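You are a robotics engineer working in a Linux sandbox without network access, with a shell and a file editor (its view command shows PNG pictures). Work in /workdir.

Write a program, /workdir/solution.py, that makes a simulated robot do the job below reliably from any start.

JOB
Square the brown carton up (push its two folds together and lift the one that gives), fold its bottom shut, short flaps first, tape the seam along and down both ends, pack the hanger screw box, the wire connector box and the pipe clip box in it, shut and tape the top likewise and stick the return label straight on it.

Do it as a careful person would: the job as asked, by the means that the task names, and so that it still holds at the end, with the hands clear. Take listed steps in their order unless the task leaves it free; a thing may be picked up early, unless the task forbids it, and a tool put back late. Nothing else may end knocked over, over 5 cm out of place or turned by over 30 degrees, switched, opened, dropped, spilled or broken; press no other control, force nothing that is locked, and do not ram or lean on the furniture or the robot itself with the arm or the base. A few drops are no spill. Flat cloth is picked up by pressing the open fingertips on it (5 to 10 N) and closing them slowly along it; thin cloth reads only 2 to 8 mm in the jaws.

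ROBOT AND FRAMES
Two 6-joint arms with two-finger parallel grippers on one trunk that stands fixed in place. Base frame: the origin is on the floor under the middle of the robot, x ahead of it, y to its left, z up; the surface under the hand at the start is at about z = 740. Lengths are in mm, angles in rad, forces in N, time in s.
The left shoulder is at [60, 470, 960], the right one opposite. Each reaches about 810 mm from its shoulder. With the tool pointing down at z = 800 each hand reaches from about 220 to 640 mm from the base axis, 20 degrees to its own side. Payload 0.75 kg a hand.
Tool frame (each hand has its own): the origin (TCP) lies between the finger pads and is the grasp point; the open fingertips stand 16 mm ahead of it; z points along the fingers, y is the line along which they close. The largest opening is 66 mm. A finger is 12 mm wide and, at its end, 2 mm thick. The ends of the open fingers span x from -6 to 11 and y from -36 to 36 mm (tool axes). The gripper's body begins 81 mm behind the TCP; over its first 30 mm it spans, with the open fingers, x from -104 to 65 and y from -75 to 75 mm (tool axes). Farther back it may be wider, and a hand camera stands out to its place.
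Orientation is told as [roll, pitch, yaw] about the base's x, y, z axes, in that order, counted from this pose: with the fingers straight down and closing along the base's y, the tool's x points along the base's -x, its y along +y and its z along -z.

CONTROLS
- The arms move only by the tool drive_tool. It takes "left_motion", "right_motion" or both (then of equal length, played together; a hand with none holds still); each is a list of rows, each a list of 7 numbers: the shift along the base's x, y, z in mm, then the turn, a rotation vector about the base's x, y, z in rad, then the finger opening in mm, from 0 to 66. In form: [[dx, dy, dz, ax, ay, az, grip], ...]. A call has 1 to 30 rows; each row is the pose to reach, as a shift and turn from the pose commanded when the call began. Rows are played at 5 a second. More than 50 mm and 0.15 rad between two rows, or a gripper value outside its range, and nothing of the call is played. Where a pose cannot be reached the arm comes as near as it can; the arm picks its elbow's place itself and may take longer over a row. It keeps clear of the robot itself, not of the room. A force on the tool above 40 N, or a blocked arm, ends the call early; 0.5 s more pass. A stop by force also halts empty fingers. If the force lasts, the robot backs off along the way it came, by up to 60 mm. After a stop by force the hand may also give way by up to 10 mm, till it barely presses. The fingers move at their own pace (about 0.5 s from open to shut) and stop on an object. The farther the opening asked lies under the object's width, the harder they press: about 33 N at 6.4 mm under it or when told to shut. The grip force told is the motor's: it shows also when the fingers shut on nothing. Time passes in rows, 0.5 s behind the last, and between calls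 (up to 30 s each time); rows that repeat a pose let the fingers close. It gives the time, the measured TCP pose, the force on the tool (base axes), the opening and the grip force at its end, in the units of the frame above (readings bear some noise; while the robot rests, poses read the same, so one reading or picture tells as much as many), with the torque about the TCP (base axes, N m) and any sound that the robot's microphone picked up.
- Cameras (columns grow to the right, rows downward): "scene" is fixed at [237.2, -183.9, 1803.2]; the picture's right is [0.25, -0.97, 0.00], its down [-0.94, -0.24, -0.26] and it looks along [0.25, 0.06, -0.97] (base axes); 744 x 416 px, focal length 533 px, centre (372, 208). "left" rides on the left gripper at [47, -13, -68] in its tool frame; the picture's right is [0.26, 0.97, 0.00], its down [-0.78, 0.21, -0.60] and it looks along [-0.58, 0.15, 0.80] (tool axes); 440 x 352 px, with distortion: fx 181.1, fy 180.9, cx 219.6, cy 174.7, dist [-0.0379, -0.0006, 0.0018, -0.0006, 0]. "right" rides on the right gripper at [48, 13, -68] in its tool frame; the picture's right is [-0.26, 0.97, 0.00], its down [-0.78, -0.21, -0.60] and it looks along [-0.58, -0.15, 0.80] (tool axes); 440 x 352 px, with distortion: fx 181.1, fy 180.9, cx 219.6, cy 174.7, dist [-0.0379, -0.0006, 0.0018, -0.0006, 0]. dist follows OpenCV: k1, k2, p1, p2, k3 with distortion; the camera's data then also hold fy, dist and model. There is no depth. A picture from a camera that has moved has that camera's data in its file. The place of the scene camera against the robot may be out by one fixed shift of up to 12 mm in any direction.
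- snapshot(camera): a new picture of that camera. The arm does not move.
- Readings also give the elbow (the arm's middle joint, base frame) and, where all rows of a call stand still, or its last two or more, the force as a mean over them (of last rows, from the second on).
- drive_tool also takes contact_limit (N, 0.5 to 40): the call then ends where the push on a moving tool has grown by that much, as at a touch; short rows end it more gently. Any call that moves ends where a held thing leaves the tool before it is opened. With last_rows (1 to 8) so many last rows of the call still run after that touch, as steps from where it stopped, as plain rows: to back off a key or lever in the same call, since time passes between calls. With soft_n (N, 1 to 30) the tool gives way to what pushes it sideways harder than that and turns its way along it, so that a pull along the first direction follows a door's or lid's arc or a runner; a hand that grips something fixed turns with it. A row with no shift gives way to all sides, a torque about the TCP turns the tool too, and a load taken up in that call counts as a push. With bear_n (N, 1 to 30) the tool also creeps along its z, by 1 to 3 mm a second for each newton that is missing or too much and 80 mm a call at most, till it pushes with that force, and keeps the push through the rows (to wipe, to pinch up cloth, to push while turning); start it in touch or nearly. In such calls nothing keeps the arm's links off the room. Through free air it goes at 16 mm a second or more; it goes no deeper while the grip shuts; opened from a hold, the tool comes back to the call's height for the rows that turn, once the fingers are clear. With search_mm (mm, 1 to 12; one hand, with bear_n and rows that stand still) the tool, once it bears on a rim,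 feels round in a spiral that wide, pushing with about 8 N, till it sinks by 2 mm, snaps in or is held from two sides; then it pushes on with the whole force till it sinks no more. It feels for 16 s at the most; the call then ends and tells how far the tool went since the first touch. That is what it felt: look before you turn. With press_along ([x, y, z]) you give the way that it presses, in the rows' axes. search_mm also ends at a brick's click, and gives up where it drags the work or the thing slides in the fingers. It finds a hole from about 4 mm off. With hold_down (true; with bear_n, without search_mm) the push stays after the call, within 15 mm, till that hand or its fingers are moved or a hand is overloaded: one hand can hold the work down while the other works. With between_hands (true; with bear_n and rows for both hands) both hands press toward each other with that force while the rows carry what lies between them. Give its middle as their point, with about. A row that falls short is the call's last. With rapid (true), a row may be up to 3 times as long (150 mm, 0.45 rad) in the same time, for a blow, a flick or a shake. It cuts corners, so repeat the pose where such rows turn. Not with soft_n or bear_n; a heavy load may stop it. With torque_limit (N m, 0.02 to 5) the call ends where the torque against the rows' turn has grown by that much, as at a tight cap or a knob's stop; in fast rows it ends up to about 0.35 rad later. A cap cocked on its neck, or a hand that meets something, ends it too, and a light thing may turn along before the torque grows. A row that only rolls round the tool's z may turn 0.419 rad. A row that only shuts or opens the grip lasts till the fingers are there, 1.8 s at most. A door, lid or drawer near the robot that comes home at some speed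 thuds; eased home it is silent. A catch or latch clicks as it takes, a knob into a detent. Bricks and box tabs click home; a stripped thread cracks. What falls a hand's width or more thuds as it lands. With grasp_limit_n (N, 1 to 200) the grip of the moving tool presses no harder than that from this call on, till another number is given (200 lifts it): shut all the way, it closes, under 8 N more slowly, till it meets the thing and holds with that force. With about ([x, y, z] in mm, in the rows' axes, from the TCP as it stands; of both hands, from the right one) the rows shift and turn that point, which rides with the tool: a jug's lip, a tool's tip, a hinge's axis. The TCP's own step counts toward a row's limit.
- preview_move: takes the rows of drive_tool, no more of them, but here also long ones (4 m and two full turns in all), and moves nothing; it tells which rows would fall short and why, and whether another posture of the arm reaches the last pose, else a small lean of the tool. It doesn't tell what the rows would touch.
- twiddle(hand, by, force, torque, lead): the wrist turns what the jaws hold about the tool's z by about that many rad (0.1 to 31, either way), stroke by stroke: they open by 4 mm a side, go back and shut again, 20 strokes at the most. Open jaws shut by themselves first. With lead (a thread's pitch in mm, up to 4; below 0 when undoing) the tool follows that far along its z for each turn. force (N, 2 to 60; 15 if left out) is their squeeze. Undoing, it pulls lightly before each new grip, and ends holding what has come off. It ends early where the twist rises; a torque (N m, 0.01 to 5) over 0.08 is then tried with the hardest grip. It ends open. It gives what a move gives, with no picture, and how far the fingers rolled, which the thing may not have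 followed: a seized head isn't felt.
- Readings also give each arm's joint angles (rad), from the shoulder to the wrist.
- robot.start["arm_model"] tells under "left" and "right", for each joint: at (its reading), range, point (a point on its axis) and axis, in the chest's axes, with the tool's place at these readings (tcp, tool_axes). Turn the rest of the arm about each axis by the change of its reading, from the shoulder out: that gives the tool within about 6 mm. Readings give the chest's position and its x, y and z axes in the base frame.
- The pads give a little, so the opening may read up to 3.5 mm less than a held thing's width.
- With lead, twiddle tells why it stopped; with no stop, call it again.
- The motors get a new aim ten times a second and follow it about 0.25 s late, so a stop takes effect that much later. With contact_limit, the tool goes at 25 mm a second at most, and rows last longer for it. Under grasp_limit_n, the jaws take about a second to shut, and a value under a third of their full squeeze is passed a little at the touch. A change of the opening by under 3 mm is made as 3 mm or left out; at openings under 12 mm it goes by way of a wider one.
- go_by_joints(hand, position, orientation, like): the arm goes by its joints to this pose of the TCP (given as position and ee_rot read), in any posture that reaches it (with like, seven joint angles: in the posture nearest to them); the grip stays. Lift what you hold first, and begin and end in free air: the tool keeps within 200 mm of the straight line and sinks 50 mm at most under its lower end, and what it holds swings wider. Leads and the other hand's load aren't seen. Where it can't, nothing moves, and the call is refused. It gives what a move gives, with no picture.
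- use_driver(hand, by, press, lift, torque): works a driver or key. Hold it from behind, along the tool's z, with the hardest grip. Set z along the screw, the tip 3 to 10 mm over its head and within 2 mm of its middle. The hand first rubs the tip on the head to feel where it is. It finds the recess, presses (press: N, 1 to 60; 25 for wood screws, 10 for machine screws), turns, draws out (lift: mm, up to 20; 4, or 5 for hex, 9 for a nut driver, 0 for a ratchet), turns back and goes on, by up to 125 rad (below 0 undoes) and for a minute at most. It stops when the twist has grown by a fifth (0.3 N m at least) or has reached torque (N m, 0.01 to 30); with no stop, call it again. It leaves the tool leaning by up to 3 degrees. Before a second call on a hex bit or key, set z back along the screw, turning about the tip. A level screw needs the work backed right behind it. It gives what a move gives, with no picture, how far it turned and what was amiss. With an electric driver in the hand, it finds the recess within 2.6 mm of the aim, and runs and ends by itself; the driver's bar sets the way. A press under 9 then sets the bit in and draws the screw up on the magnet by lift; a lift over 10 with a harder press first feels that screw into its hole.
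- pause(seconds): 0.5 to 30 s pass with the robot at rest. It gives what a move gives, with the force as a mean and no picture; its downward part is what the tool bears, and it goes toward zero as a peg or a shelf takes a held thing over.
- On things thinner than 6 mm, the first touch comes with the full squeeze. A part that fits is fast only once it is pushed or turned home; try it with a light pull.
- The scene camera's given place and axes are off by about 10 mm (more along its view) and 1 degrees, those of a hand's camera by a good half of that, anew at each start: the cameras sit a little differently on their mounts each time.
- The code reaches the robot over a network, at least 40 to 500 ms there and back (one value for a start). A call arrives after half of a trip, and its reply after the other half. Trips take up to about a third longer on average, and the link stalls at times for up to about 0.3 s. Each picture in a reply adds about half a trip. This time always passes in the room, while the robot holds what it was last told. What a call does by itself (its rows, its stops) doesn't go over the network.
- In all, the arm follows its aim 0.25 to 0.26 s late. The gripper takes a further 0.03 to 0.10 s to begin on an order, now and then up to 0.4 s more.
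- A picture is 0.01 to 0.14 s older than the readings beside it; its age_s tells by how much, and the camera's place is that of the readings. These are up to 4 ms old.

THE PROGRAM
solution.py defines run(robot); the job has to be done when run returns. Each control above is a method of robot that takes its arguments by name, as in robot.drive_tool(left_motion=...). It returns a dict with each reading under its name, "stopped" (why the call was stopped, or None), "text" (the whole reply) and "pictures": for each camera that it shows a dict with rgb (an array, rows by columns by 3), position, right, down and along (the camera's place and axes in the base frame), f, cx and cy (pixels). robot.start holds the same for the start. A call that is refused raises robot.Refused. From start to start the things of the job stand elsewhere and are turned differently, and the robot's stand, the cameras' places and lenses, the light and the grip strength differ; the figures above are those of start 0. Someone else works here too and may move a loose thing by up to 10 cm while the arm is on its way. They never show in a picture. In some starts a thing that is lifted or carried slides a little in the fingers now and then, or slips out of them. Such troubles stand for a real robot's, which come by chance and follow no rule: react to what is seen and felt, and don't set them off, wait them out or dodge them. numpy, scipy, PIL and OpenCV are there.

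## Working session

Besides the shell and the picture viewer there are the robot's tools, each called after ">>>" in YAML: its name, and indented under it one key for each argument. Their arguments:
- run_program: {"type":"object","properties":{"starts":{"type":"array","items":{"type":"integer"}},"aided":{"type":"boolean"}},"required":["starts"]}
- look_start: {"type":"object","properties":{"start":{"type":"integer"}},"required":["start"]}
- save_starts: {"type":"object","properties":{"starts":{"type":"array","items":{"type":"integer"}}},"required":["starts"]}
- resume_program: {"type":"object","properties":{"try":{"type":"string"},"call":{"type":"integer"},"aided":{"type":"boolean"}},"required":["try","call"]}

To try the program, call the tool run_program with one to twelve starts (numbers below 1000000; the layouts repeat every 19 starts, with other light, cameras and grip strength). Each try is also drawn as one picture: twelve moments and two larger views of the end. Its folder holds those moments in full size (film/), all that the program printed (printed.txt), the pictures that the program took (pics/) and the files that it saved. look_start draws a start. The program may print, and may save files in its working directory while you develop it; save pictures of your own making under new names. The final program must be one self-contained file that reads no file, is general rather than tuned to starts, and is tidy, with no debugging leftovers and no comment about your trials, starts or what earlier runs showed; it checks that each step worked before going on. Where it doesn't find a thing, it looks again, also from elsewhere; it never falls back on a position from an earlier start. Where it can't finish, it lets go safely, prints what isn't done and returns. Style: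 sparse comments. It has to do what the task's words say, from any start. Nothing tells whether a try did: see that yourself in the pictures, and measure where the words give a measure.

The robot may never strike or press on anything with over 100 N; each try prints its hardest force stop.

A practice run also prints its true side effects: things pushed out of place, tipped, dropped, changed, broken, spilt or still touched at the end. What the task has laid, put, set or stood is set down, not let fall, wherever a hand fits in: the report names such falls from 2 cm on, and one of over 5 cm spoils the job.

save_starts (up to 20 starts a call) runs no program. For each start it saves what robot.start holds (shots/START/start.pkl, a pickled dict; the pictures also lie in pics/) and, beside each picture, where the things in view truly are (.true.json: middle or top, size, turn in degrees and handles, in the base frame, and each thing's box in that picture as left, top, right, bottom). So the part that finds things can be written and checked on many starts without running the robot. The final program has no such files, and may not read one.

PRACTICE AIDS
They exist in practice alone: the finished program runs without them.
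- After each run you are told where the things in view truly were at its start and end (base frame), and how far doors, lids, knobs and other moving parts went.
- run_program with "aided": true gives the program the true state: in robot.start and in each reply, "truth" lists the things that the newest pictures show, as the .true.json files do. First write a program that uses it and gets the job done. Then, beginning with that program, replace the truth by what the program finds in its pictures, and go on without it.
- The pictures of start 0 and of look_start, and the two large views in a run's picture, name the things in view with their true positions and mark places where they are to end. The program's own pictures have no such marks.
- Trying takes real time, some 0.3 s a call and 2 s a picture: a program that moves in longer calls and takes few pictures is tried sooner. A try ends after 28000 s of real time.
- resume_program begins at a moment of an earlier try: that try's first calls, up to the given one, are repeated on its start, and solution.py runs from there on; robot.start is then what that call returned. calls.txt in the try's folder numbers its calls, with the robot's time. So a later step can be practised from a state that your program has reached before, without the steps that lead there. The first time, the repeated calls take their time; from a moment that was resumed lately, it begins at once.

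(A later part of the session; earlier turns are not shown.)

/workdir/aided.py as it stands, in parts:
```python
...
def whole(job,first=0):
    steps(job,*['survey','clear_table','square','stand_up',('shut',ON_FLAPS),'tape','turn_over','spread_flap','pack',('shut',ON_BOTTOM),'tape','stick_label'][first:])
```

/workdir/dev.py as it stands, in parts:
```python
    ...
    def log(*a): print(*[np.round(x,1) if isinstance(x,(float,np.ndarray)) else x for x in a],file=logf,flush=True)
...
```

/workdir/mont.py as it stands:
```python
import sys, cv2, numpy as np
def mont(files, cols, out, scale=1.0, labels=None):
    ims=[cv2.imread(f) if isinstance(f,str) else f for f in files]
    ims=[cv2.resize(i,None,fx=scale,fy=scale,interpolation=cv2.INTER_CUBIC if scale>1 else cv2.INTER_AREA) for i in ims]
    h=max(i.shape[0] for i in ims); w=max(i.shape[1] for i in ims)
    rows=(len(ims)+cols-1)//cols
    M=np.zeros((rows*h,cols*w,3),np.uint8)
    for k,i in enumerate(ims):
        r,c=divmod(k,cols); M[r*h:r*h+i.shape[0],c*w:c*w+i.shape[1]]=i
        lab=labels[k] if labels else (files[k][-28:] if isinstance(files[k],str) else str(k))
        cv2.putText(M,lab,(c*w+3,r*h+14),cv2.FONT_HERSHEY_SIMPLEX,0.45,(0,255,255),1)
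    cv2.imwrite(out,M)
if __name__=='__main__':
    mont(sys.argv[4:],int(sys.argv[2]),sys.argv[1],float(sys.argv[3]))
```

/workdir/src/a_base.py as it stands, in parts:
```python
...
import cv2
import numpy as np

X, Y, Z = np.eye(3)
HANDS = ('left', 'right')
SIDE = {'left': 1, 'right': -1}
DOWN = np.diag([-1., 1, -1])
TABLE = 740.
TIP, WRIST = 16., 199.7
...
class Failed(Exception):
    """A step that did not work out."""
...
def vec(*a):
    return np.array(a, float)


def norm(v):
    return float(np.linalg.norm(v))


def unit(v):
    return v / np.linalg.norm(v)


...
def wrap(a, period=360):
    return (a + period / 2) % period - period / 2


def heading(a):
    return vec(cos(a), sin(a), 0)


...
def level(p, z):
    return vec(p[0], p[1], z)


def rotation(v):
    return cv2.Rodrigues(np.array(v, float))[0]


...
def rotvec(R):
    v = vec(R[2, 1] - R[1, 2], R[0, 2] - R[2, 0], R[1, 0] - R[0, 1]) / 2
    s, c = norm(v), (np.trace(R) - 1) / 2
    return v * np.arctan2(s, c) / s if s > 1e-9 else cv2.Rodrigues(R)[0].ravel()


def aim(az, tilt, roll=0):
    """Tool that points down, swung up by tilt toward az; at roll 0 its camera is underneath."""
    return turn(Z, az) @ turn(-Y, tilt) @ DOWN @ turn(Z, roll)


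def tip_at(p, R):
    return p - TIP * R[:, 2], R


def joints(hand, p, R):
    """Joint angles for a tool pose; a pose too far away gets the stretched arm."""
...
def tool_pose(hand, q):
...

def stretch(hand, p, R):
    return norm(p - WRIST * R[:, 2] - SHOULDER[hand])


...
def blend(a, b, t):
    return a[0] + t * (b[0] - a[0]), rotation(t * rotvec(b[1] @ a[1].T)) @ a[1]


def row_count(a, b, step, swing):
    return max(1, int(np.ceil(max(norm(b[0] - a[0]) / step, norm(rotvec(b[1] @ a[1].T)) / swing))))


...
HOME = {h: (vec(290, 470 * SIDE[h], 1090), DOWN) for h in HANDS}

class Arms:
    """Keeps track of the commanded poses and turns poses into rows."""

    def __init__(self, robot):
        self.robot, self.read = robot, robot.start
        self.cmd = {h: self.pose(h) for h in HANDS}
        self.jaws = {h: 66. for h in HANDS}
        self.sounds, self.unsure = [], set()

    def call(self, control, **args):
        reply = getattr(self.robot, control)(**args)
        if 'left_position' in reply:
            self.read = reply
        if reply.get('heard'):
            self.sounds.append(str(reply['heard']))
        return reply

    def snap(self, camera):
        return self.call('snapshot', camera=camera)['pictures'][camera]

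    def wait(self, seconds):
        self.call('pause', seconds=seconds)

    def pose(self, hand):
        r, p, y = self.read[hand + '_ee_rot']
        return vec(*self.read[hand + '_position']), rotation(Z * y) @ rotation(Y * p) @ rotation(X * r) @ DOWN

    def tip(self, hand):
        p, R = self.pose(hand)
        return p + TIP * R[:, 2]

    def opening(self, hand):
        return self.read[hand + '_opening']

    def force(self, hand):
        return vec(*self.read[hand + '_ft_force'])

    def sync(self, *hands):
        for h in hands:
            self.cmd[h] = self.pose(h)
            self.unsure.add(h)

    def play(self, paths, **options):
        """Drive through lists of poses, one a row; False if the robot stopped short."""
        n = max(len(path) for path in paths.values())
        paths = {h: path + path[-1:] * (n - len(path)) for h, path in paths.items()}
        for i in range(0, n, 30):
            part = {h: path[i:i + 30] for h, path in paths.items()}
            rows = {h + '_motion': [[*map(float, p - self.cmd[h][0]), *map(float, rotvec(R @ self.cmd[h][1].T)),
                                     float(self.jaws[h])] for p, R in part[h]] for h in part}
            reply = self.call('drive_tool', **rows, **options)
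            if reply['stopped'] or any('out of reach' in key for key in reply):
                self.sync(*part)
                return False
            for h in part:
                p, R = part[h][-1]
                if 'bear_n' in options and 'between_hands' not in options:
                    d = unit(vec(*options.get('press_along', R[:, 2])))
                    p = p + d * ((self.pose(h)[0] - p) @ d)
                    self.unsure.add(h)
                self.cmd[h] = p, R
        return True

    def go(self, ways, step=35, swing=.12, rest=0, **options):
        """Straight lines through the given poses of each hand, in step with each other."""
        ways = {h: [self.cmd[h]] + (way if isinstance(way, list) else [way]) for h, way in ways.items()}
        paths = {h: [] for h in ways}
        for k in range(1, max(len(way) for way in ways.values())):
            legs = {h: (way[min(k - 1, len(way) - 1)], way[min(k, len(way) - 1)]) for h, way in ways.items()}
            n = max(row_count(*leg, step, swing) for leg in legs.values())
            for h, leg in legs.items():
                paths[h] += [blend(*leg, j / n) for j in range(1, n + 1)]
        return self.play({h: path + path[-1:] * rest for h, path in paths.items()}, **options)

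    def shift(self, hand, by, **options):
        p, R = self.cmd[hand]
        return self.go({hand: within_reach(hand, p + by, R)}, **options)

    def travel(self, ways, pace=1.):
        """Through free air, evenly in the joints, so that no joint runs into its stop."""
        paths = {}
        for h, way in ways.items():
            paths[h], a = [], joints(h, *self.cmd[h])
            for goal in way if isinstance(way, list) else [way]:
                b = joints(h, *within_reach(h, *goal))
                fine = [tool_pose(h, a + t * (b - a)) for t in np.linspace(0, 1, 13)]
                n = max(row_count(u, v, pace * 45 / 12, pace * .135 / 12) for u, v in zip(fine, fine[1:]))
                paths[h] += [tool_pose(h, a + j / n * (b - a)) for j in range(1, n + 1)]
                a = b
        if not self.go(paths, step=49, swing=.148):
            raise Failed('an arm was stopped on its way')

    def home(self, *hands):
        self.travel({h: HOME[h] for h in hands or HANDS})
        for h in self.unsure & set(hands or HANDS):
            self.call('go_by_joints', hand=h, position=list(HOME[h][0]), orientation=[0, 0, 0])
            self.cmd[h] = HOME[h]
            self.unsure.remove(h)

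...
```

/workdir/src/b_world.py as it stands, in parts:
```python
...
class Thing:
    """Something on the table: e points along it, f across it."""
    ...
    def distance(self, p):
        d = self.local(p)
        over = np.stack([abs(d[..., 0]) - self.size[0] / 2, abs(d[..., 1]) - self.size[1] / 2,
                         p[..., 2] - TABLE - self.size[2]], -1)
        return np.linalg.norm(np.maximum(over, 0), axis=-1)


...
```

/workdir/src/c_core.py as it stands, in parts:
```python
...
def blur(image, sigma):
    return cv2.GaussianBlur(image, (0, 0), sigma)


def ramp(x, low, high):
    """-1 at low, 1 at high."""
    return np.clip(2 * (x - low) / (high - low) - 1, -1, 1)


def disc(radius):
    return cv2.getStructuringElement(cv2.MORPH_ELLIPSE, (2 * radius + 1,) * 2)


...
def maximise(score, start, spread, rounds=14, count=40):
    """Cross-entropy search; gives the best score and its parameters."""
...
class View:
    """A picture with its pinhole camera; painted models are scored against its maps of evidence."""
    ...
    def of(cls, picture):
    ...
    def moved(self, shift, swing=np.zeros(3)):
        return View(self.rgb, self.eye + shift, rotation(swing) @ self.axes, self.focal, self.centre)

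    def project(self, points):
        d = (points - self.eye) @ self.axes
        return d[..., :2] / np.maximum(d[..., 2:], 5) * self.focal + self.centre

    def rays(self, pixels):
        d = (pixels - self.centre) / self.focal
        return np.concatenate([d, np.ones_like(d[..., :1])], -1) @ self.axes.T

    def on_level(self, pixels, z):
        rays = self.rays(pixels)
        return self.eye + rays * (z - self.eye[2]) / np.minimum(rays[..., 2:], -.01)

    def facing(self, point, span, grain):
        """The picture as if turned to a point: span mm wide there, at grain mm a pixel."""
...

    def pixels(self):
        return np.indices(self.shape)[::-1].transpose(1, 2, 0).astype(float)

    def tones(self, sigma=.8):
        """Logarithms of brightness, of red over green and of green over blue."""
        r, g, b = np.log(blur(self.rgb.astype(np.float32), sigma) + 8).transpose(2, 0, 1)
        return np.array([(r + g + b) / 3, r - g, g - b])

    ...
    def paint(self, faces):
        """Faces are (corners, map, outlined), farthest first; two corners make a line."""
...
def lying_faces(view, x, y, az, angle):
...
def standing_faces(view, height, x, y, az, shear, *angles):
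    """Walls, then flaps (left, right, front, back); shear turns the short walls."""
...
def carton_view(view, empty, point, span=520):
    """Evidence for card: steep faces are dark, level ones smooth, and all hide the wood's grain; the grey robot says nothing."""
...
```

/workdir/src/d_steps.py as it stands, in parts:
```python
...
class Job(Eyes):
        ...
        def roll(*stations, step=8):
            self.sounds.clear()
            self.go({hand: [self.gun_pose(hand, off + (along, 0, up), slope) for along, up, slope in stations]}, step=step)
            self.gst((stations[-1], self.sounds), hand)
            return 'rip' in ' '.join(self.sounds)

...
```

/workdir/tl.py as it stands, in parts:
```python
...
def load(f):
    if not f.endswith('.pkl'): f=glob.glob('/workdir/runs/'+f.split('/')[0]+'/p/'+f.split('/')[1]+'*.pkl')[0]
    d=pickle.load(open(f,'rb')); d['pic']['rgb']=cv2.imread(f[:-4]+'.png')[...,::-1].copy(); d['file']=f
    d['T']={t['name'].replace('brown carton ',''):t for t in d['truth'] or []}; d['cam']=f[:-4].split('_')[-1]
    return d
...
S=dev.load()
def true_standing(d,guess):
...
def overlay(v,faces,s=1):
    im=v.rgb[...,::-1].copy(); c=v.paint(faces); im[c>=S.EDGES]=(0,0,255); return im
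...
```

View /workdir/v/a.png

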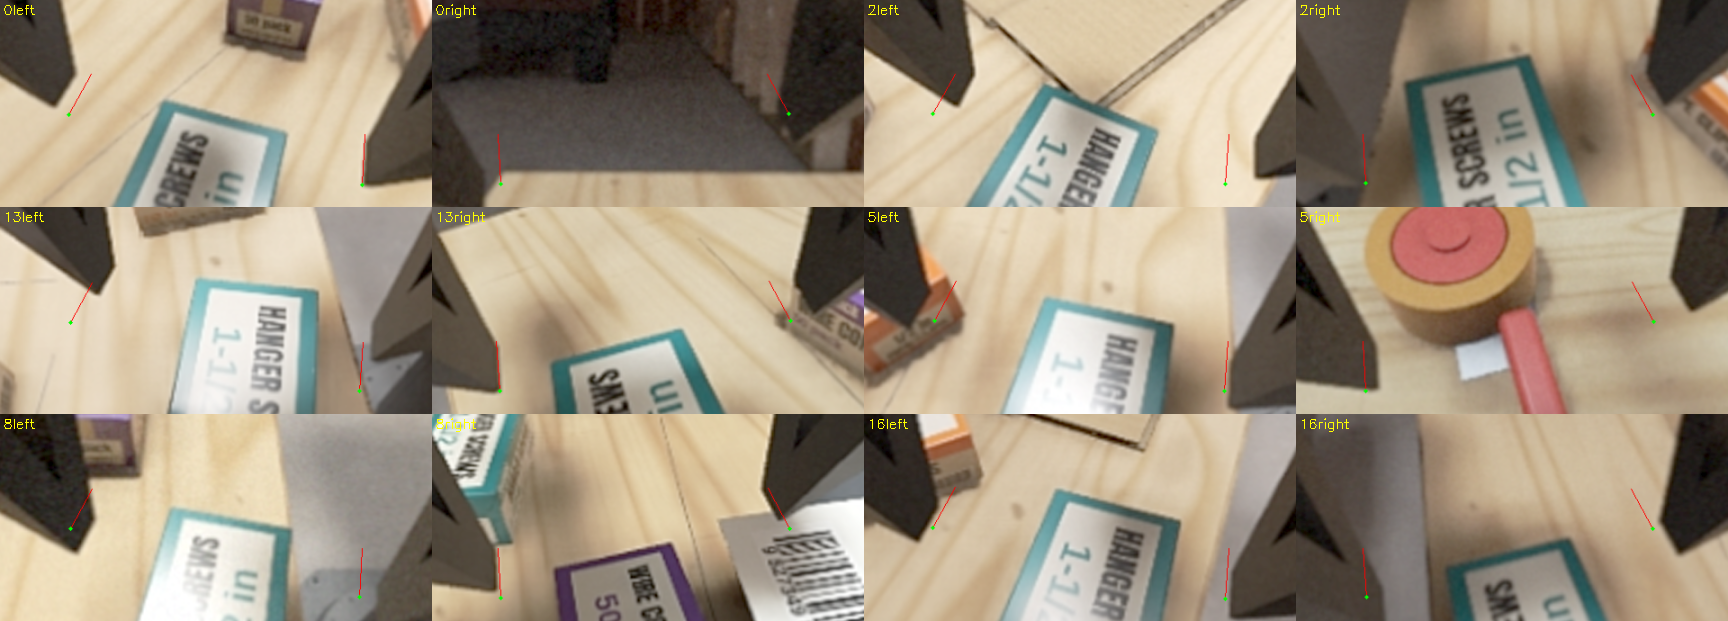

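```bash
cd /workdir && cat > tfin.py <<'E'
from tl import *
from scipy.optimize import least_squares
from scipy.ndimage import map_coordinates
V=[]
for r in (0,2,13,5,8,16):
  for h in ('left','right'):
    ds=[load(f) for f in sorted(glob.glob(f'runs/102_start{r}/p/*{h}.pkl'))]; ds=[d for d in ds if d['jaws'][h]==66]
    vs=[S.View.of(d['pic']) for d in ds]; p,R=ds[0]['pose'][h]; v=vs[0]
    w=S.View(np.max([x.rgb for x in vs],0),R.T@(v.eye-p),R.T@v.axes,v.focal,v.centre); V.append((r,h,w))
def outline(w,sh,s):
    x0,x1,a,b,c,d=sh
    P=np.array([(x,s*y,z) for z,xs,ys in ((16,(x0,x1),(33,35)),(-4,(x0-a,x1+b),(33+c,35+d))) for x in xs for y in ys])
    return P
def score(w,blk,sh,m):
    u=w.moved(m); tot=0
    for s in (1,-1):
        q=u.project(outline(w,sh,s)); hull=cv2.convexHull(q.astype(np.float32),returnPoints=False).ravel(); 
        for i,j in zip(hull,np.roll(hull,-1)):
            if i>3 and j>3: continue
            t=np.linspace(0.05,.95,14)[:,None]; pts=q[i]+t*(q[j]-q[i]); n=S.unit(q[j]-q[i])[::-1]*(1,-1); L=S.norm(q[j]-q[i])
            n*=np.sign(n@(pts[0]-q.mean(0)))
            tot+=min(L,35)*np.mean(map_coordinates(blk,(pts-1.5*n).T[::-1],order=1)-map_coordinates(blk,(pts+1.5*n).T[::-1],order=1))
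    return tot
B=[]
for r,h,w in V:
    l=w.tones(1.)[0]; B.append(S.ramp(l-np.percentile(l,70),-.3,-1.4))
sh=np.array([-5,5,8,8,0,6.]); M=np.zeros((12,3))
for it in range(4):
    for i,(r,h,w) in enumerate(V):
        b2=S.blur(B[i],3) if it==0 else B[i]
        M[i]=S.maximise(lambda m:score(w,b2,sh,m),M[i],[5]*3 if it==0 else [1.5]*3,10,24)[1]
    if it<3: b,sh=S.maximise(lambda s:sum(score(w,B[i],s,M[i]) for i,(r,h,w) in enumerate(V)),sh,[1.5]*6,10,24); print(b,sh)
print(M.T,M.mean(0),M[::2].mean(0),M[1::2].mean(0))
pickle.dump({(r,h):M[i] for i,(r,h,w) in enumerate(V)},open('v/mounts.pkl','wb'))
out=[]
for i,(r,h,w) in enumerate(V):
    im=cv2.resize(w.rgb[...,::-1],None,fx=2,fy=2,interpolation=cv2.INTER_CUBIC)
    for s in (1,-1): cv2.polylines(im,[cv2.convexHull(((w.moved(M[i]).project(outline(w,sh,s))+.5)*2).astype(np.int32))],1,(0,0,255))
    c=(w.project(S.vec(0,0,12))*2).astype(int); out.append(im[c[1]-70:c[1]+120,c[0]-215:c[0]+215][::-1,::-1].copy())
mont(out,4,'v/a.png',.9)
E
python3 tfin.py
```

```text
3020.5537 [-5.   6.3  7.3  3.7  1.8 10. ]
3266.2886 [-5.4  6.4  6.8  3.3  2.1 10. ]
3390.708 [-5.3  6.1  7.4  2.9  2.6 12. ]
[[-3.7 -8.5  0.7 -2.5  9.  -4.1 -9.  -5.2 -4.6  2.1 -8.2 -7.6]
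 [-0.6 -2.1  5.6  0.   1.9  1.4 -0.7  3.7  3.2 -1.9  0.5  3.8]
 [ 6.9  5.2  2.9  9.5  0.4 11.1  8.8 10.6  1.3  0.6  6.2  1.8]] [-3.5  1.2  5.4] [-2.6  1.6  4.4] [-4.3  0.8  6.5]
```

View /workdir/v/a.png

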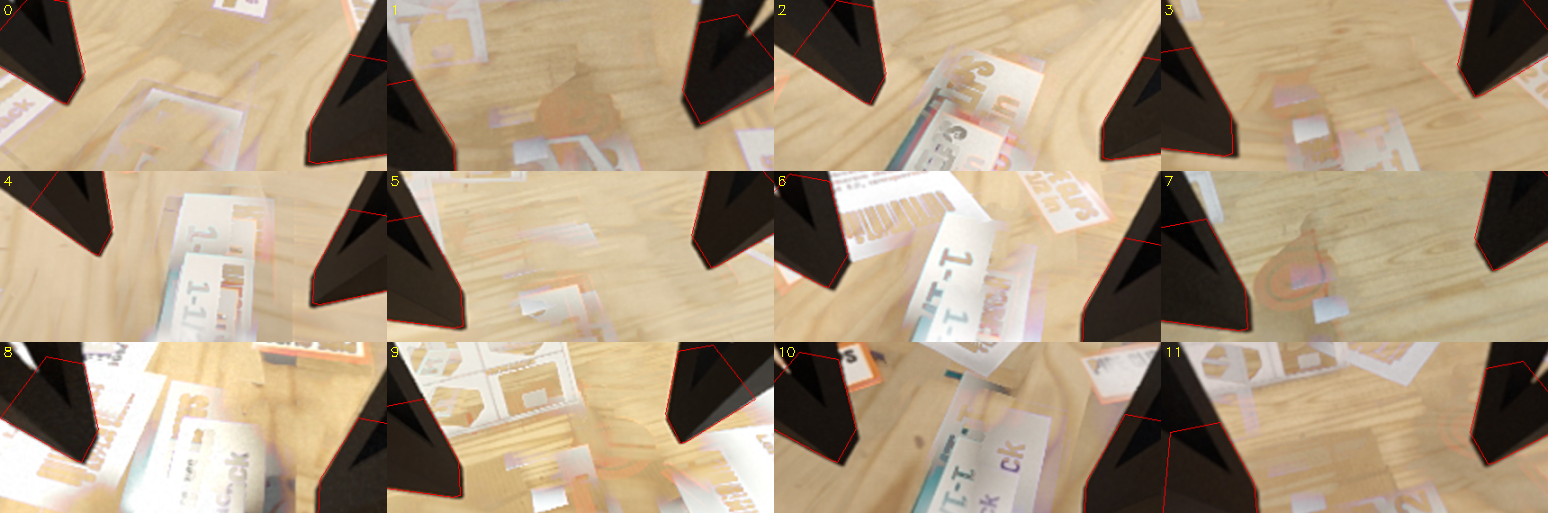

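```bash
cd /workdir && python3 - <<'E'
s=open('src/a_base.py').read()
s=s.replace("import numpy as np\n","import numpy as np\nfrom scipy.optimize import least_squares\n")
s=s.replace('''def stretch(hand''','''def offset_pose(hand, pose, offsets):
    """The pose with every joint turned on by its offset."""
    q = joints(hand, *pose)
    (p0, R0), (p1, R1) = tool_pose(hand, q), tool_pose(hand, q + offsets)
    return pose[0] + p1 - p0, R1 @ R0.T @ pose[1]


def stretch(hand''')
open('src/a_base.py','w').write(s)
s=open('src/c_core.py').read()
s=s.replace('''    def project(self''','''    def carried(self, old, new, slip):
        """A hand's camera, taken from one tool pose to another, with the error of its mount."""
        eye, axes = old[1].T @ (self.eye - old[0]) + slip[:3], rotation(slip[3:]) @ old[1].T @ self.axes
        return View(self.rgb, new[0] + new[1] @ eye, new[1] @ axes, self.focal, self.centre)

    def project(self''')
s=s.replace('''        return self.eye + rays * (z - self.eye[2]) / np.minimum(rays[..., 2:], -.01)''','''        return self.eye + rays * ((z - self.eye[2]) / np.minimum(rays[..., 2], -.01))[..., None]''')
s=s.replace('''    def pixels(self):''','''    def sample(self, image, points):
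        return cv2.remap(image, self.project(points).astype(np.float32), None, cv2.INTER_LINEAR)

    def pixels(self):''')
s+='''

# ---------------------------------------------------------------- calibration

def ground(z=TABLE, grain=2.):
    x, y = np.meshgrid(np.arange(150, 760, grain), np.arange(-880, 540, grain))
    return np.dstack([x, y, np.full_like(x, z)])


def wood_grain(view, points):
    """The pattern of the table as seen from above, and where it shows well."""
    light, red, yellow = view.tones(1.)
    wood = np.float32((red > 0) & (red + yellow > .15) & (red + yellow < 1.1) & (light > np.percentile(light, 90) - 1.3))
    d, top = points - view.eye, view.sample(light, points)
    return (np.clip(blur(top, .8) - blur(top, 3), -.06, .06),
            view.sample(wood, points) * (np.linalg.norm(d, axis=2) < -2.1 * d[..., 2]) * (d @ view.axes[:, 2] > 0))


def match_grain(scene, view, points, reach, half=12):
    """Pixels of the two pictures that show the same patches of the table, with their heights."""
    whole, (part, clear) = wood_grain(scene, points)[0], wood_grain(view, points)
    pairs, m = [], half + reach
    spots = np.argwhere(cv2.blur(clear, (2 * half + 1,) * 2)[m:-m:7, m:-m:7] > .93) * 7 + m
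    for i, j in spots[::1 + len(spots) // 160]:
        fit = cv2.matchTemplate(whole[i - m:i + m + 1, j - m:j + m + 1], part[i - half:i + half + 1, j - half:j + half + 1],
                                cv2.TM_CCOEFF_NORMED)
        _, best, _, (x, y) = cv2.minMaxLoc(fit)
        if best > .6 and 0 < min(x, y) and max(x, y) < 2 * reach:
            pairs.append([*scene.project(points[i + y - reach, j + x - reach]), *view.project(points[i, j]), points[i, j, 2]])
    return np.reshape(pairs, (-1, 5))


FINGER_CORNERS = np.array([[6, 34.3, TIP], [6, -34.3, TIP]])


def finger_corners(views, pose):
    """The open fingers' corners in a hand's pictures: black in all of them."""
    view, (p, R) = views[0], pose
    grey = blur(np.max([v.rgb.mean(2) for v in views], 0), 1)
    black, corners = view.pixels()[grey < .42 * np.percentile(grey, 75)], []
    for corner in FINGER_CORNERS:
        at, *ends = view.project(p + (corner + [[0, 0, 0], [-11, 0, 0], [3, .35 * corner[1], -20]]) @ R.T)
        near = black[np.linalg.norm(black - at, axis=1) < 38]
        if not len(near):
            raise Failed('a finger does not show in its camera')
        corners.append(near[np.argmin(near @ sum(unit(end - at) for end in ends))])
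    return np.array(corners)


def calibrate(scene, shots, points):
    """Errors of the scene camera, the joints and the hand cameras that make all pictures of the table agree."""
    spread = np.r_[12, 12, 15, [.017] * 3, np.tile([.015, .012, .012, .05, .04, .06, 5, 5, 5, .01, .01, .01], 2)]
    corners = {h: finger_corners([view for view, _ in shots[h]], shots[h][0][1]) for h in HANDS}

    def split(z):
        camera, *hands = np.split(z * spread, [6, 18])
        return camera, dict(zip(HANDS, hands))

    def views(z):
        camera, errors = split(z)
        return scene.moved(camera[:3], camera[3:]), [view.carried(pose, offset_pose(h, pose, errors[h][:6]), errors[h][6:])
                                                     for h in HANDS for view, pose in shots[h]]

    def misfit(z):
        above, below = views(z)
        return np.concatenate([(view.on_level(m[:, 2:4], m[:, 4]) - above.on_level(m[:, :2], m[:, 4]))[:, :2]
                               for view, m in zip(below, matches)])

    def residuals(z, scale):
        errors, miss = split(z)[1], misfit(z)
        size = np.linalg.norm(miss, axis=1, keepdims=True) / scale + 1e-9
        tips = [shots[h][0][0].carried(shots[h][0][1], (0 * Z, np.eye(3)), errors[h][6:]).project(FINGER_CORNERS) - corners[h]
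                for h in HANDS]
        return np.r_[(miss * np.sqrt(np.log1p(size ** 2)) / size).ravel() / 6, np.ravel(tips) / 1.5, z]

    z = np.zeros(len(spread))
    for reach, scale in (22, 12), (10, 4), (5, 2.5):
        above, below = views(z)
        matches = [match_grain(above, view, points, reach) for view in below]
        z = least_squares(residuals, z, args=(scale,), max_nfev=12, ftol=1e-4).x
    good = np.linalg.norm(misfit(z), axis=1) < 4
    log('calibrated', good.sum(), len(good), [len(m) for m in matches], z)
    if good.sum() < max(150, .5 * len(good)):
        raise Failed('the cameras do not agree')
    return split(z)
'''
open('src/c_core.py','w').write(s)
E
cat > tcal3.py <<'E'
from tl import *
import tcal2
S.log=lambda *a:print('  ',*a[:4])
for r in (0,2,13,5,8,16):
    run=f'102_start{r}'; ds=[load(f) for f in sorted(glob.glob(f'runs/{run}/p/*.pkl'))]; sv=S.View.of(ds[0]['pic'])
    t=ds[0]['T']['inside']; k=S.Thing(S.level(t['top'],740)+45*S.heading(t['yaw']+90),t['yaw']+180); flat=S.Thing(k.at(-85),k.az,(410,271,20))
    P=S.ground(740.); P[...,2]+=9*(flat.distance(P)==0)
    res=[]
    for sel in (range(12),(0,6,7,1),(0,6,7)):
        shots={}
        for h in S.HANDS:
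            cal=[d for d in ds if d['cam']==h and d['step']=='cal']; op=[d for d in ds if d['cam']==h and d['jaws'][h]==66]
            shots[h]=[(S.View.of(d['pic']),d['pose'][h]) for d in op[:1+(h=='right')]+[cal[i] for i in sel]]
        fc={id(shots[h][0][0]):S.finger_corners([S.View.of(d['pic']) for d in ds if d['cam']==h and d['jaws'][h]==66],shots[h][0][1]) for h in S.HANDS}
        keep=S.finger_corners; S.finger_corners=lambda vs,p:fc[id(vs[0])]
        t0=time.time(); cam,err=S.calibrate(sv,shots,P); S.finger_corners=keep; s=sv.moved(cam[:3],cam[3:])
        # tips of typical poses, as scene pixels scaled to mm and heights
        T=[]
        for h in S.HANDS:
            for az,tilt,roll,y in ((90,0,0,100),(90,45,0,60),(90,27,180,60),(90,85,90,100),(0,80,0,0)):
                p,R=S.offset_pose(h,S.tip_at(S.vec(400,-60+S.SIDE[h]*y,880),S.aim(-S.SIDE[h]*az,tilt,roll)),err[h][:6]); q=p+16*R[:,2]
                T.append([*sv.on_level(s.project(q),880)[:2],q[2]])
        res.append(np.array(T)); 
        if len(res)==1:
            tr=S.vec(*ds[0]['T']['return label']['centre']); print(run,'cam',cam[:3],np.degrees(cam[3:]),[np.degrees(err[h][:6]) for h in S.HANDS],[err[h][6:9] for h in S.HANDS]); pickle.dump((cam,err),open(f'v/c_{r}.pkl','wb'))
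        else: e=res[-1]-res[0]; print('     %.1fs'%(time.time()-t0),'xy',np.linalg.norm(e[:,:2],axis=1).round(),'z',e[:,2].round())
E
OMP_NUM_THREADS=1 python3 tcal3.py
```

```text
   calibrated 1981 2265 [117, 125, 59, 122, 18, 19, 109, 108, 121, 130, 78, 144, 122, 80, 68, 98, 83, 66, 18, 33, 77, 124, 86, 83, 27, 84, 66]
102_start0 cam [ 2.   2.4 11.9] [0.1 0.9 0.6] [array([ 0.1,  0.4, -0.5, -1. , -1.8, -0.6]), array([ 0.1,  0.3, -0.1, -1.2, -1.1, -1. ])] [array([-1.4, -1.1,  4. ]), array([-5.5, -2.7,  1. ])]
   calibrated 922 1098 [121, 126, 137, 117, 65, 78, 56, 102, 125, 87, 84]
     3.1s xy [1. 1. 1. 1. 0. 0. 0. 0. 0. 0.] z [-0. -0. -0. -0. -0.  0.  0.  0. -0. -0.]
   calibrated 768 911 [122, 123, 111, 114, 76, 59, 102, 121, 83]
     2.6s xy [1. 1. 1. 1. 1. 1. 0. 0. 0. 1.] z [-0. -1. -1. -1. -0. -1. -1. -1. -1. -2.]
   calibrated 1486 1866 [105, 63, 34, 71, 8, 28, 69, 114, 84, 79, 4, 93, 62, 98, 66, 100, 46, 79, 31, 51, 97, 94, 64, 88, 52, 112, 74]
102_start2 cam [  1.8 -11.7  15.3] [-0.1  0.2 -0.9] [array([ 0.1,  0.3, -0.3, -3.6, -2.4, -6.3]), array([-0.1,  0.2,  0.2, -3.1,  1.5,  2. ])] [array([ 2.6,  5.7, -0.7]), array([0.2, 0.2, 5.8])]
   calibrated 729 902 [102, 63, 117, 94, 35, 103, 67, 95, 115, 65, 46]
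     3.0s xy [1. 1. 1. 0. 0. 2. 1. 1. 2. 2.] z [-1. -1. -1. -1. -2. -0.  0. -0.  0.  0.]
   calibrated 669 807 [105, 60, 106, 86, 102, 64, 96, 113, 75]
     2.5s xy [1. 0. 1. 0. 1. 2. 2. 2. 2. 3.] z [-2. -2. -2. -2. -3. -1. -0. -1.  0. -1.]
   calibrated 1568 1942 [83, 59, 53, 114, 10, 34, 94, 98, 103, 97, 59, 88, 77, 78, 56, 78, 45, 71, 20, 48, 97, 89, 81, 92, 54, 98, 66]
102_start13 cam [-5.6  7.4 11.2] [ 0.1  0.8 -0.4] [array([-2.4,  0.5, -0.4,  5.5, -0.4,  3. ]), array([-0. ,  0.4, -0.4, -1.4,  2.9,  2. ])] [array([10.6,  2. , -3.3]), array([-3.,  2.,  8.])]
   calibrated 672 822 [82, 54, 99, 106, 52, 74, 62, 82, 82, 77, 52]
     3.0s xy [0. 0. 0. 0. 1. 2. 2. 2. 2. 3.] z [-1. -1. -1. -0. -1. -1. -1. -1. -1. -2.]
   calibrated 575 728 [78, 55, 97, 104, 90, 56, 84, 89, 75]
     2.7s xy [1. 1. 1. 1. 1. 2. 1. 1. 1. 2.] z [-0.  0. -0.  0.  0. -1. -1. -1. -1. -2.]
   calibrated 1691 2013 [66, 52, 89, 80, 28, 57, 77, 88, 67, 50, 52, 83, 75, 48, 40, 105, 97, 98, 29, 98, 112, 101, 80, 88, 50, 98, 105]
102_start5 cam [ 22.3  -1.1 -14. ] [-1.3 -0.  -1.4] [array([-1.2,  0.4,  0. ,  2. , -0.8, -0.7]), array([-0.4,  0.1,  0.5,  0.4,  1.3, -0.5])] [array([-6.1,  0.1,  3. ]), array([-2.3,  2.9,  5.7])]
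   calibrated 696 842 [93, 48, 90, 63, 95, 48, 42, 100, 97, 74, 92]
     3.7s xy [1. 1. 1. 1. 1. 0. 1. 0. 1. 1.] z [-1. -1. -1. -1. -1. -1. -0. -0. -1. -1.]
   calibrated 485 585 [15, 51, 95, 63, 48, 38, 96, 99, 80]
     3.0s xy [ 6.  5.  6.  7. 11.  1.  2.  2.  3.  4.] z [3. 3. 2. 6. 4. 1. 1. 1. 1. 0.]
   calibrated 1213 1776 [64, 64, 33, 43, 20, 49, 37, 101, 98, 62, 7, 90, 45, 101, 77, 78, 61, 82, 1, 39, 82, 115, 90, 80, 80, 92, 85]
102_start8 cam [-11.6  -3.4 -19.1] [-0.5 -0.4  0.4] [array([ 0.3,  0.4, -0.5,  0.1,  2.4,  6.2]), array([-0.9,  0.1, -0.3,  3.4,  1.3, -2.4])] [array([ -4.2,  -7.5, -11.4]), array([ 3.4, -2.1, -2.8])]
   calibrated 611 884 [58, 67, 110, 98, 30, 106, 79, 75, 108, 93, 60]
     3.7s xy [2. 3. 2. 5. 4. 1. 1. 1. 1. 1.] z [-6. -5. -6. -4. -8. -2. -2. -2. -2. -2.]
   calibrated 484 719 [64, 64, 103, 89, 93, 76, 76, 65, 89]
     3.4s xy [1. 2. 2. 3. 4. 1. 1. 1. 1. 1.] z [-7. -7. -7. -7. -7. -3. -3. -3. -3. -4.]
   calibrated 1568 1878 [86, 100, 40, 35, 37, 55, 58, 87, 45, 60, 6, 106, 37, 60, 52, 89, 81, 109, 29, 40, 108, 121, 57, 116, 34, 117, 113]
102_start16 cam [16.7 15.   9.9] [ 0.  -0.3  0.7] [array([ 0.7,  0.4,  0.1,  0.2,  0.3, -2.2]), array([ 0.9,  0.4, -0.1, -0.4, -2.8,  0.6])] [array([-4.8,  0.4,  0.8]), array([-4.1,  2.8, -2.8])]
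   calibrated 652 802 [95, 95, 85, 46, 40, 55, 53, 90, 110, 56, 77]
     3.6s xy [1. 1. 1. 2. 2. 0. 0. 0. 0. 1.] z [-1. -1. -1. -2. -1. -0. -0. -0. -1. -1.]
   calibrated 516 626 [97, 96, 87, 47, 53, 53, 89, 48, 56]
     2.9s xy [3. 2. 2. 1. 3. 1. 1. 1. 1. 1.] z [ 2.  1.  1.  2.  4.  1.  1.  1.  1. -0.]
```

```bash
cd /workdir && python3 - <<'E'
s=open('src/c_core.py').read()
s=s.replace("axis=1) < 38]","axis=1) < 50]").replace("(22, 12), (10, 4), (5, 2.5)","(30, 12), (12, 4), (5, 2.5)")
open('src/c_core.py','w').write(s)
s=open('src/a_base.py').read()
a=s.index('class Arms:'); b=s.index('    def shift(self')
s=s[:a]+'''class Arms:
    """Keeps track of the commanded poses and turns poses into rows; the joints' offsets are allowed for."""

    def __init__(self, robot):
        self.robot, self.read = robot, robot.start
        self.errors = {h: np.zeros(12) for h in HANDS}
        self.cmd = {h: self.pose(h) for h in HANDS}
        self.jaws = {h: 66. for h in HANDS}
        self.sounds, self.unsure, self.stopped = [], set(), None

    def call(self, control, **args):
        reply = getattr(self.robot, control)(**args)
        if 'left_position' in reply:
            self.read = reply
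        if reply.get('heard'):
            self.sounds.append(str(reply['heard']))
        return reply

    def wait(self, seconds):
        self.call('pause', seconds=seconds)

    def as_read(self, hand, pose):
        return offset_pose(hand, pose, -self.errors[hand][:6])

    def as_true(self, hand, pose):
        return offset_pose(hand, pose, self.errors[hand][:6])

    def reading(self, hand):
        r, p, y = self.read[hand + '_ee_rot']
        return vec(*self.read[hand + '_position']), rotation(Z * y) @ rotation(Y * p) @ rotation(X * r) @ DOWN

    def pose(self, hand):
        return self.as_true(hand, self.reading(hand))

    def tip(self, hand):
        p, R = self.pose(hand)
        return p + TIP * R[:, 2]

    def opening(self, hand):
        return self.read[hand + '_opening']

    def force(self, hand):
        return vec(*self.read[hand + '_ft_force'])

    def sync(self, *hands):
        for h in hands:
            self.cmd[h] = self.pose(h)
            self.unsure.add(h)

    def play(self, paths, **options):
        """Drive through lists of read poses, one a row after the first; False if the robot stopped short."""
        now = {h: path[0] for h, path in paths.items()}
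        for i in range(1, max(map(len, paths.values())), 30):
            part = {h: path[i:i + 30] for h, path in paths.items()}
            rows = {h + '_motion': [[*map(float, p - now[h][0]), *map(float, rotvec(R @ now[h][1].T)), float(self.jaws[h])]
                                    for p, R in part[h]] for h in part}
            reply = self.call('drive_tool', **rows, **options)
            self.stopped = reply['stopped']
            if self.stopped or any('out of reach' in key for key in reply):
                self.sync(*part)
                return False
            for h in part:
                p, R = part[h][-1]
                if 'bear_n' in options and 'between_hands' not in options:
                    d = unit(vec(*options['press_along']))
                    p = p + d * ((self.reading(h)[0] - p) @ d)
                    self.unsure.add(h)
                now[h] = p, R
                self.cmd[h] = self.as_true(h, now[h])
        return True

    def go(self, ways, step=35, swing=.12, rest=0, **options):
        """Straight lines through the given poses of each hand, in step with each other."""
        ways = {h: [self.as_read(h, pose) for pose in [self.cmd[h]] + (way if isinstance(way, list) else [way])]
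                for h, way in ways.items()}
        paths = {h: way[:1] for h, way in ways.items()}
        for k in range(1, max(len(way) for way in ways.values())):
            legs = {h: (way[min(k - 1, len(way) - 1)], way[min(k, len(way) - 1)]) for h, way in ways.items()}
            n = max(row_count(*leg, step, swing) for leg in legs.values())
            for h, leg in legs.items():
                paths[h] += [blend(*leg, j / n) for j in range(1, n + 1)]
        return self.play({h: path + path[-1:] * rest for h, path in paths.items()}, **options)

'''+s[b:]
s=s.replace('''            self.cmd[h] = HOME[h]
''','''            self.cmd[h] = self.as_true(h, HOME[h])
''')
open('src/a_base.py','w').write(s)
E
cat > tfit.py <<'E'
from tl import *
import sys
def calib(run):
    r=int(run.split('start')[1]); return pickle.load(open(f'/workdir/v/c_{r}.pkl','rb')) if os.path.exists(f'/workdir/v/c_{r}.pkl') else (np.zeros(6),None)
def scene(d,cam): return S.View.of(d['pic']).moved(cam[:3],cam[3:])
def remember(empty,v,faces):
    hidden=cv2.dilate(v.paint(faces),S.disc(6))>0
    take=~hidden&(S.blur(v.rgb.mean(2),1)>1.06*S.blur(empty.rgb.mean(2),1))
    empty.rgb[take]=v.rgb[take]
def run_one(run,show):
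    cam,_=calib(run); out=[];lab=[]; empty=None; xl=None; xs=None
    for f in sorted(glob.glob(f'runs/{run}/p/*scene.pkl')):
        d=load(f); who=d['who'][-2]; v=scene(d,cam); t0=time.time()
        if empty is None:
            empty=scene(d,cam); empty.rgb=empty.rgb*0
            sc,xl=S.find_flat(v,empty); faces=S.lying_faces(v,*xl); kind='flat'
        elif who in('square','expect_lying','stand_up'):
            sc,xl=S.fit_lying(v,empty,xl,who!='expect_lying'); faces=S.lying_faces(v,*xl); kind='lying'
        elif who in('carry','line_up','shut','tape','tape3','turn_over','pack_box','stick_label'):
            if xs is None: xs=S.vec(400,-60,90,0,0,0,0,0); height=875.
            if who=='carry' and d['step']=='turn_over' and height>850: height=793.; xs=S.vec(400,-20,90,0,0,0,0,0)
            k,ang=true_standing(d,S.Thing((xs[0],xs[1],height),xs[2]))
            if who in('carry',) and k is not None: xs[:2]=k.c[:2]+(15,-15)
            sc,xs=S.fit_standing(v,empty,height,xs); faces=S.standing_faces(v,height,*xs); kind='stand'
        else: continue
        dt=time.time()-t0; T=d['T']
        if kind!='stand':
            t=T.get('inside'); w=[T[n]['now'] if n!='back wall' else 180-T[n]['now'] for n in ('left wall','right wall','back wall') if n in T][:1]
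            e=(xl[:2]-(S.vec(*t['top'])+45*S.heading(t['yaw']+90))[:2]).round() if t else '?'; txt=f"{e} az {S.wrap(xl[2]-t['yaw']-180) if t else 0:.0f} ang {xl[3]:.0f} {w}"; c=S.vec(xl[0],xl[1]-40,800)
            bad=t and (S.norm(e)>14 or (w and abs(w[0]-xl[3])>8))
        else:
            k,ang=true_standing(d,S.Thing((xs[0],xs[1],height),xs[2])); c=S.vec(xs[0],xs[1],height)
            A=dict(zip(('left','right','front','back'),xs[4:]))
            txt=(f"{(xs[:2]-k.c[:2]).round()} az {xs[2]-k.az:.0f}" if k else '?')+f" sh {xs[3]:.0f} "+' '.join(f"{A[n]:.0f}/{ang.get(n,np.nan):.0f}" for n in A)
            bad=k and (S.norm(xs[:2]-k.c[:2])>12 or abs(xs[2]-k.az)>3 or any(abs(A[n]-ang[n])>14 for n in ang))
        if bad or show>1: print(run[-9:],f[-14:-10],who[:7],'%.0f'%sc,txt,'%.1fs'%dt,'BAD'*bool(bad))
        remember(empty,v,faces)
        if bad or show>2:
            z=v.facing(c,480,1.7); out.append(overlay(z,S.lying_faces(z,*xl) if kind!='stand' else S.standing_faces(z,height,*xs))); lab.append(run[-7:]+' '+f[-14:-10])
    return out,lab
if __name__=='__main__':
    from multiprocessing import Pool
    with Pool(2) as p: R=p.starmap(run_one,[(r,int(sys.argv[1])) for r in sys.argv[2:]])
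    O=[o for a,b in R for o in a][:24]; L=[o for a,b in R for o in b][:24]
    if O: mont(O,6,'v/a.png',1,L)
E
cat >> src/c_core.py <<'E'


# ---------------------------------------------------------------- finding things

def find_flat(scene, empty):
    view = carton_view(scene, empty, vec(450, -330, TABLE), 1000)

    def score(x):
        return view.score(lying_faces(view, *x, 1))

    places = itertools.product(range(320, 640, 30), range(-480, -60, 30), range(60, 130, 10))
    best, x = max((maximise(score, seed, (12, 12, 4), 10, 24) for seed in sorted(places, key=score)[-4:]), key=lambda fit: fit[0])
    return fit_lying(scene, empty, vec(*x, 1), False)


def fit_lying(scene, empty, guess, wide):
    view = carton_view(scene, empty, vec(guess[0], guess[1] - 60, TABLE + 60), 720)

    def score(x):
        return view.score(lying_faces(view, *x))

    seeds = [(guess, (6, 6, 2, 3))]
    if wide:
        places = [guess + (dx, dy, da, angle - guess[3]) for dx in (-100, -50, 0, 50, 100) for dy in range(-120, 121, 40)
                  for da in (-15, 0, 15) for angle in (1, 25, 50, 70, 90)]
        seeds += [(seed, (20, 20, 6, 8)) for seed in sorted(places, key=score)[-3:]]
    best, x = max((maximise(score, *seed, 12, 28) for seed in seeds), key=lambda fit: fit[0])
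    return maximise(score, x, (2, 2, .7, 2), 6, 20)


def fit_standing(scene, empty, height, guess):
    view = carton_view(scene, empty, vec(guess[0], guess[1], height))

    def score(x):
        return view.score(standing_faces(view, height, *x)) - 3 * x[3] ** 2

    def flaps(x):
        for i in 6, 7, 4, 5:
            x = max((np.r_[x[:i], angle, x[i + 1:]] for angle in range(-42, 115, 6)), key=score)
        return x

    fits = []
    for seed in guess, flaps(guess):
        x = maximise(score, seed, (18, 18, 5, 1, 3, 3, 3, 3), 8, 28)[1]
        fits.append(maximise(score, flaps(x), (4, 4, 1.5, 1.5, 5, 5, 5, 5), 10, 28))
    return maximise(score, flaps(max(fits, key=lambda fit: fit[0])[1]), (2, 2, 1, 1, 3, 3, 3, 3), 8, 28)
E
OMP_NUM_THREADS=1 python3 tcal3.py | grep -A3 start8 | tail -4; OMP_NUM_THREADS=1 python3 tfit.py 2 101_start0 101_start13 | sort
```

```text
102_start8 cam [ -9.4   2.  -22.9] [-0.8 -0.3  0.5] [array([ 0.2,  0.9, -0.7,  0.1,  2.6,  8.5]), array([-0.8,  0.3, -0.4,  3.3,  1.4, -2.3])] [array([-11.2,  -6.5, -13.5]), array([ 3.5, -1.9, -2.8])]
   calibrated 584 882 [57, 65, 105, 96, 36, 98, 85, 74, 112, 92, 62]
     3.4s xy [3. 3. 3. 5. 5. 1. 1. 1. 1. 1.] z [-4. -3. -4. -3. -6. -1. -2. -2. -2. -2.]
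   calibrated 494 778 [63, 65, 94, 102, 100, 75, 77, 112, 90]
01_start0 0002 main 7823 [3. 1.] az -0 ang 6 [2.0] 1.4s 
01_start0 0065 square 7786 [3. 1.] az -0 ang 7 [2.0] 0.7s 
01_start0 0067 expect_ 3836 [4. 0.] az -0 ang 6 [2.0] 0.4s 
01_start0 0075 square 12062 [ 2. -2.] az -0 ang 16 [2.0] 0.7s BAD
01_start0 0079 expect_ 10902 [ 2. -2.] az -0 ang 15 [2.0] 0.4s BAD
01_start0 0116 square 9528 [ 0. 22.] az -0 ang 86 [93.8] 0.7s BAD
01_start0 0117 stand_u 9656 [ 0. 22.] az 0 ang 86 [93.8] 0.7s BAD
01_start0 0128 carry 6078 [-12.  -3.] az -0 sh 1 41/0 1/0 10/nan -9/2 0.6s BAD
01_start0 0132 carry 5893 [-13.  -1.] az -0 sh -0 40/0 18/0 11/1 -9/2 0.6s BAD
01_start0 0141 line_up 6449 [ 7. -2.] az -0 sh -3 34/nan 1/0 -11/1 3/2 0.6s 
01_start0 0150 carry 6004 [1. 3.] az -0 sh -1 41/0 -0/0 2/1 -1/nan 0.6s BAD
01_start0 0154 carry 5920 [9. 2.] az -1 sh 1 39/0 0/0 -4/1 6/nan 0.6s BAD
01_start0 0165 line_up 6926 [ 6. -4.] az 0 sh -0 33/0 1/0 -3/1 3/nan 0.6s BAD
01_start0 0190 shut 7366 [ 6. -2.] az -0 sh -1 103/nan 95/94 -3/0 3/nan 0.6s 
01_start0 0210 shut 2309 [ 5. -5.] az 0 sh 1 81/93 4/94 -10/-1 87/90 0.6s BAD
01_start0 0228 shut 3341 [ 4. -4.] az -0 sh -2 31/93 2/99 42/90 31/90 0.6s BAD
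01_start0 0234 shut 6307 [ 5. -1.] az -0 sh -1 117/93 119/94 95/90 99/90 0.6s BAD
01_start0 0243 tape 6151 [ 5. -2.] az -0 sh -1 116/93 1/94 95/90 102/90 0.6s BAD
01_start0 0276 tape3 5843 [ 5. -2.] az -1 sh -1 120/93 -1/94 91/90 95/90 0.6s BAD
01_start0 0326 turn_ov 5935 ? sh -1 112/nan -1/nan 75/nan 96/nan 0.6s 
01_start0 0338 carry 5622 [ 5. -1.] az -0 sh 2 32/0 43/0 43/1 1/nan 0.6s BAD
01_start0 0342 carry 5458 [11.  3.] az -0 sh 1 41/0 42/0 85/1 3/nan 0.6s BAD
01_start0 0353 line_up 6610 ? sh 1 42/nan -15/nan 74/nan 3/nan 0.6s 
1_start13 0002 main 7027 [-5. -5.] az -0 ang -8 [2.0] 1.4s BAD
1_start13 0061 square 6906 [-7. -1.] az -0 ang 8 [2.0] 0.7s 
1_start13 0063 expect_ 3220 [-7. -2.] az -0 ang 11 [2.0] 0.4s BAD
1_start13 0071 square 9057 [-7. -4.] az -1 ang 18 [2.0] 0.7s BAD
1_start13 0073 expect_ 4750 [-7. -3.] az -1 ang 18 [2.0] 0.4s BAD
1_start13 0081 square 9048 [-7. -3.] az -1 ang 15 [2.0] 0.7s BAD
1_start13 0085 expect_ 9471 [-7. -1.] az -1 ang 10 [2.0] 0.4s BAD
1_start13 0121 square 7969 [-10.  29.] az -0 ang 85 [93.7] 0.7s BAD
1_start13 0122 stand_u 8120 [-10.  29.] az -1 ang 85 [93.7] 0.7s BAD
1_start13 0133 carry 6803 [-5.  6.] az -1 sh -4 0/1 -2/0 -0/nan -1/0 0.6s 
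1_start13 0137 carry 6874 [-5.  3.] az -0 sh -3 1/1 -0/0 -0/nan -0/0 0.6s 
1_start13 0147 line_up 6187 [-4.  2.] az -1 sh -5 0/nan 0/0 -1/0 -1/0 0.6s 
1_start13 0172 shut 5822 [-6. -0.] az -0 sh -4 97/nan 108/105 -1/-0 -2/nan 0.6s 
1_start13 0192 shut 1899 [ -1. -21.] az 4 sh -1 0/99 43/99 6/1 50/90 0.6s BAD
1_start13 0212 shut 2039 [-3.  1.] az 0 sh -2 1/96 42/96 -26/-24 30/90 0.6s BAD
1_start13 0217 line_up 4331 [-2.  0.] az -0 sh -2 88/nan 92/96 -26/-17 56/54 0.6s 
1_start13 0225 carry 4058 [-2.  4.] az 0 sh -2 3/96 85/95 -19/-17 55/54 0.6s BAD
1_start13 0227 carry 4054 [-3.  2.] az -0 sh -3 0/96 84/95 -18/-17 54/54 0.6s BAD
1_start13 0235 line_up 3952 [-3.  2.] az -0 sh -2 -1/nan 88/95 -20/-17 53/54 0.6s 
1_start13 0254 shut 2424 [-8. -2.] az -0 sh 0 42/96 43/95 -4/90 32/90 0.6s BAD
1_start13 0261 shut 3770 [-4.  2.] az -0 sh 0 0/96 77/95 -31/90 82/85 0.6s BAD
1_start13 0270 tape 3827 [-4. -1.] az -0 sh -1 5/96 75/95 -32/90 82/85 0.6s BAD
1_start13 0307 tape3 5647 [-5.  2.] az -1 sh -1 2/96 81/94 95/90 84/90 0.6s BAD
1_start13 0363 turn_ov 5467 ? sh -1 0/nan 109/nan 87/nan 84/nan 0.6s 
1_start13 0374 carry 6074 [-5.  5.] az -0 sh 1 42/0 -1/1 6/nan 2/1 0.6s BAD
1_start13 0378 carry 5902 [-6.  6.] az -1 sh 0 -8/0 -3/1 6/nan 1/1 0.6s 
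1_start13 0389 line_up 5798 ? sh 1 38/nan -6/nan 6/nan 2/nan 0.6s 
1_start13 0410 pack_bo 264 ? sh -0 -5/nan -44/nan -40/nan 5/nan 0.6s 
```

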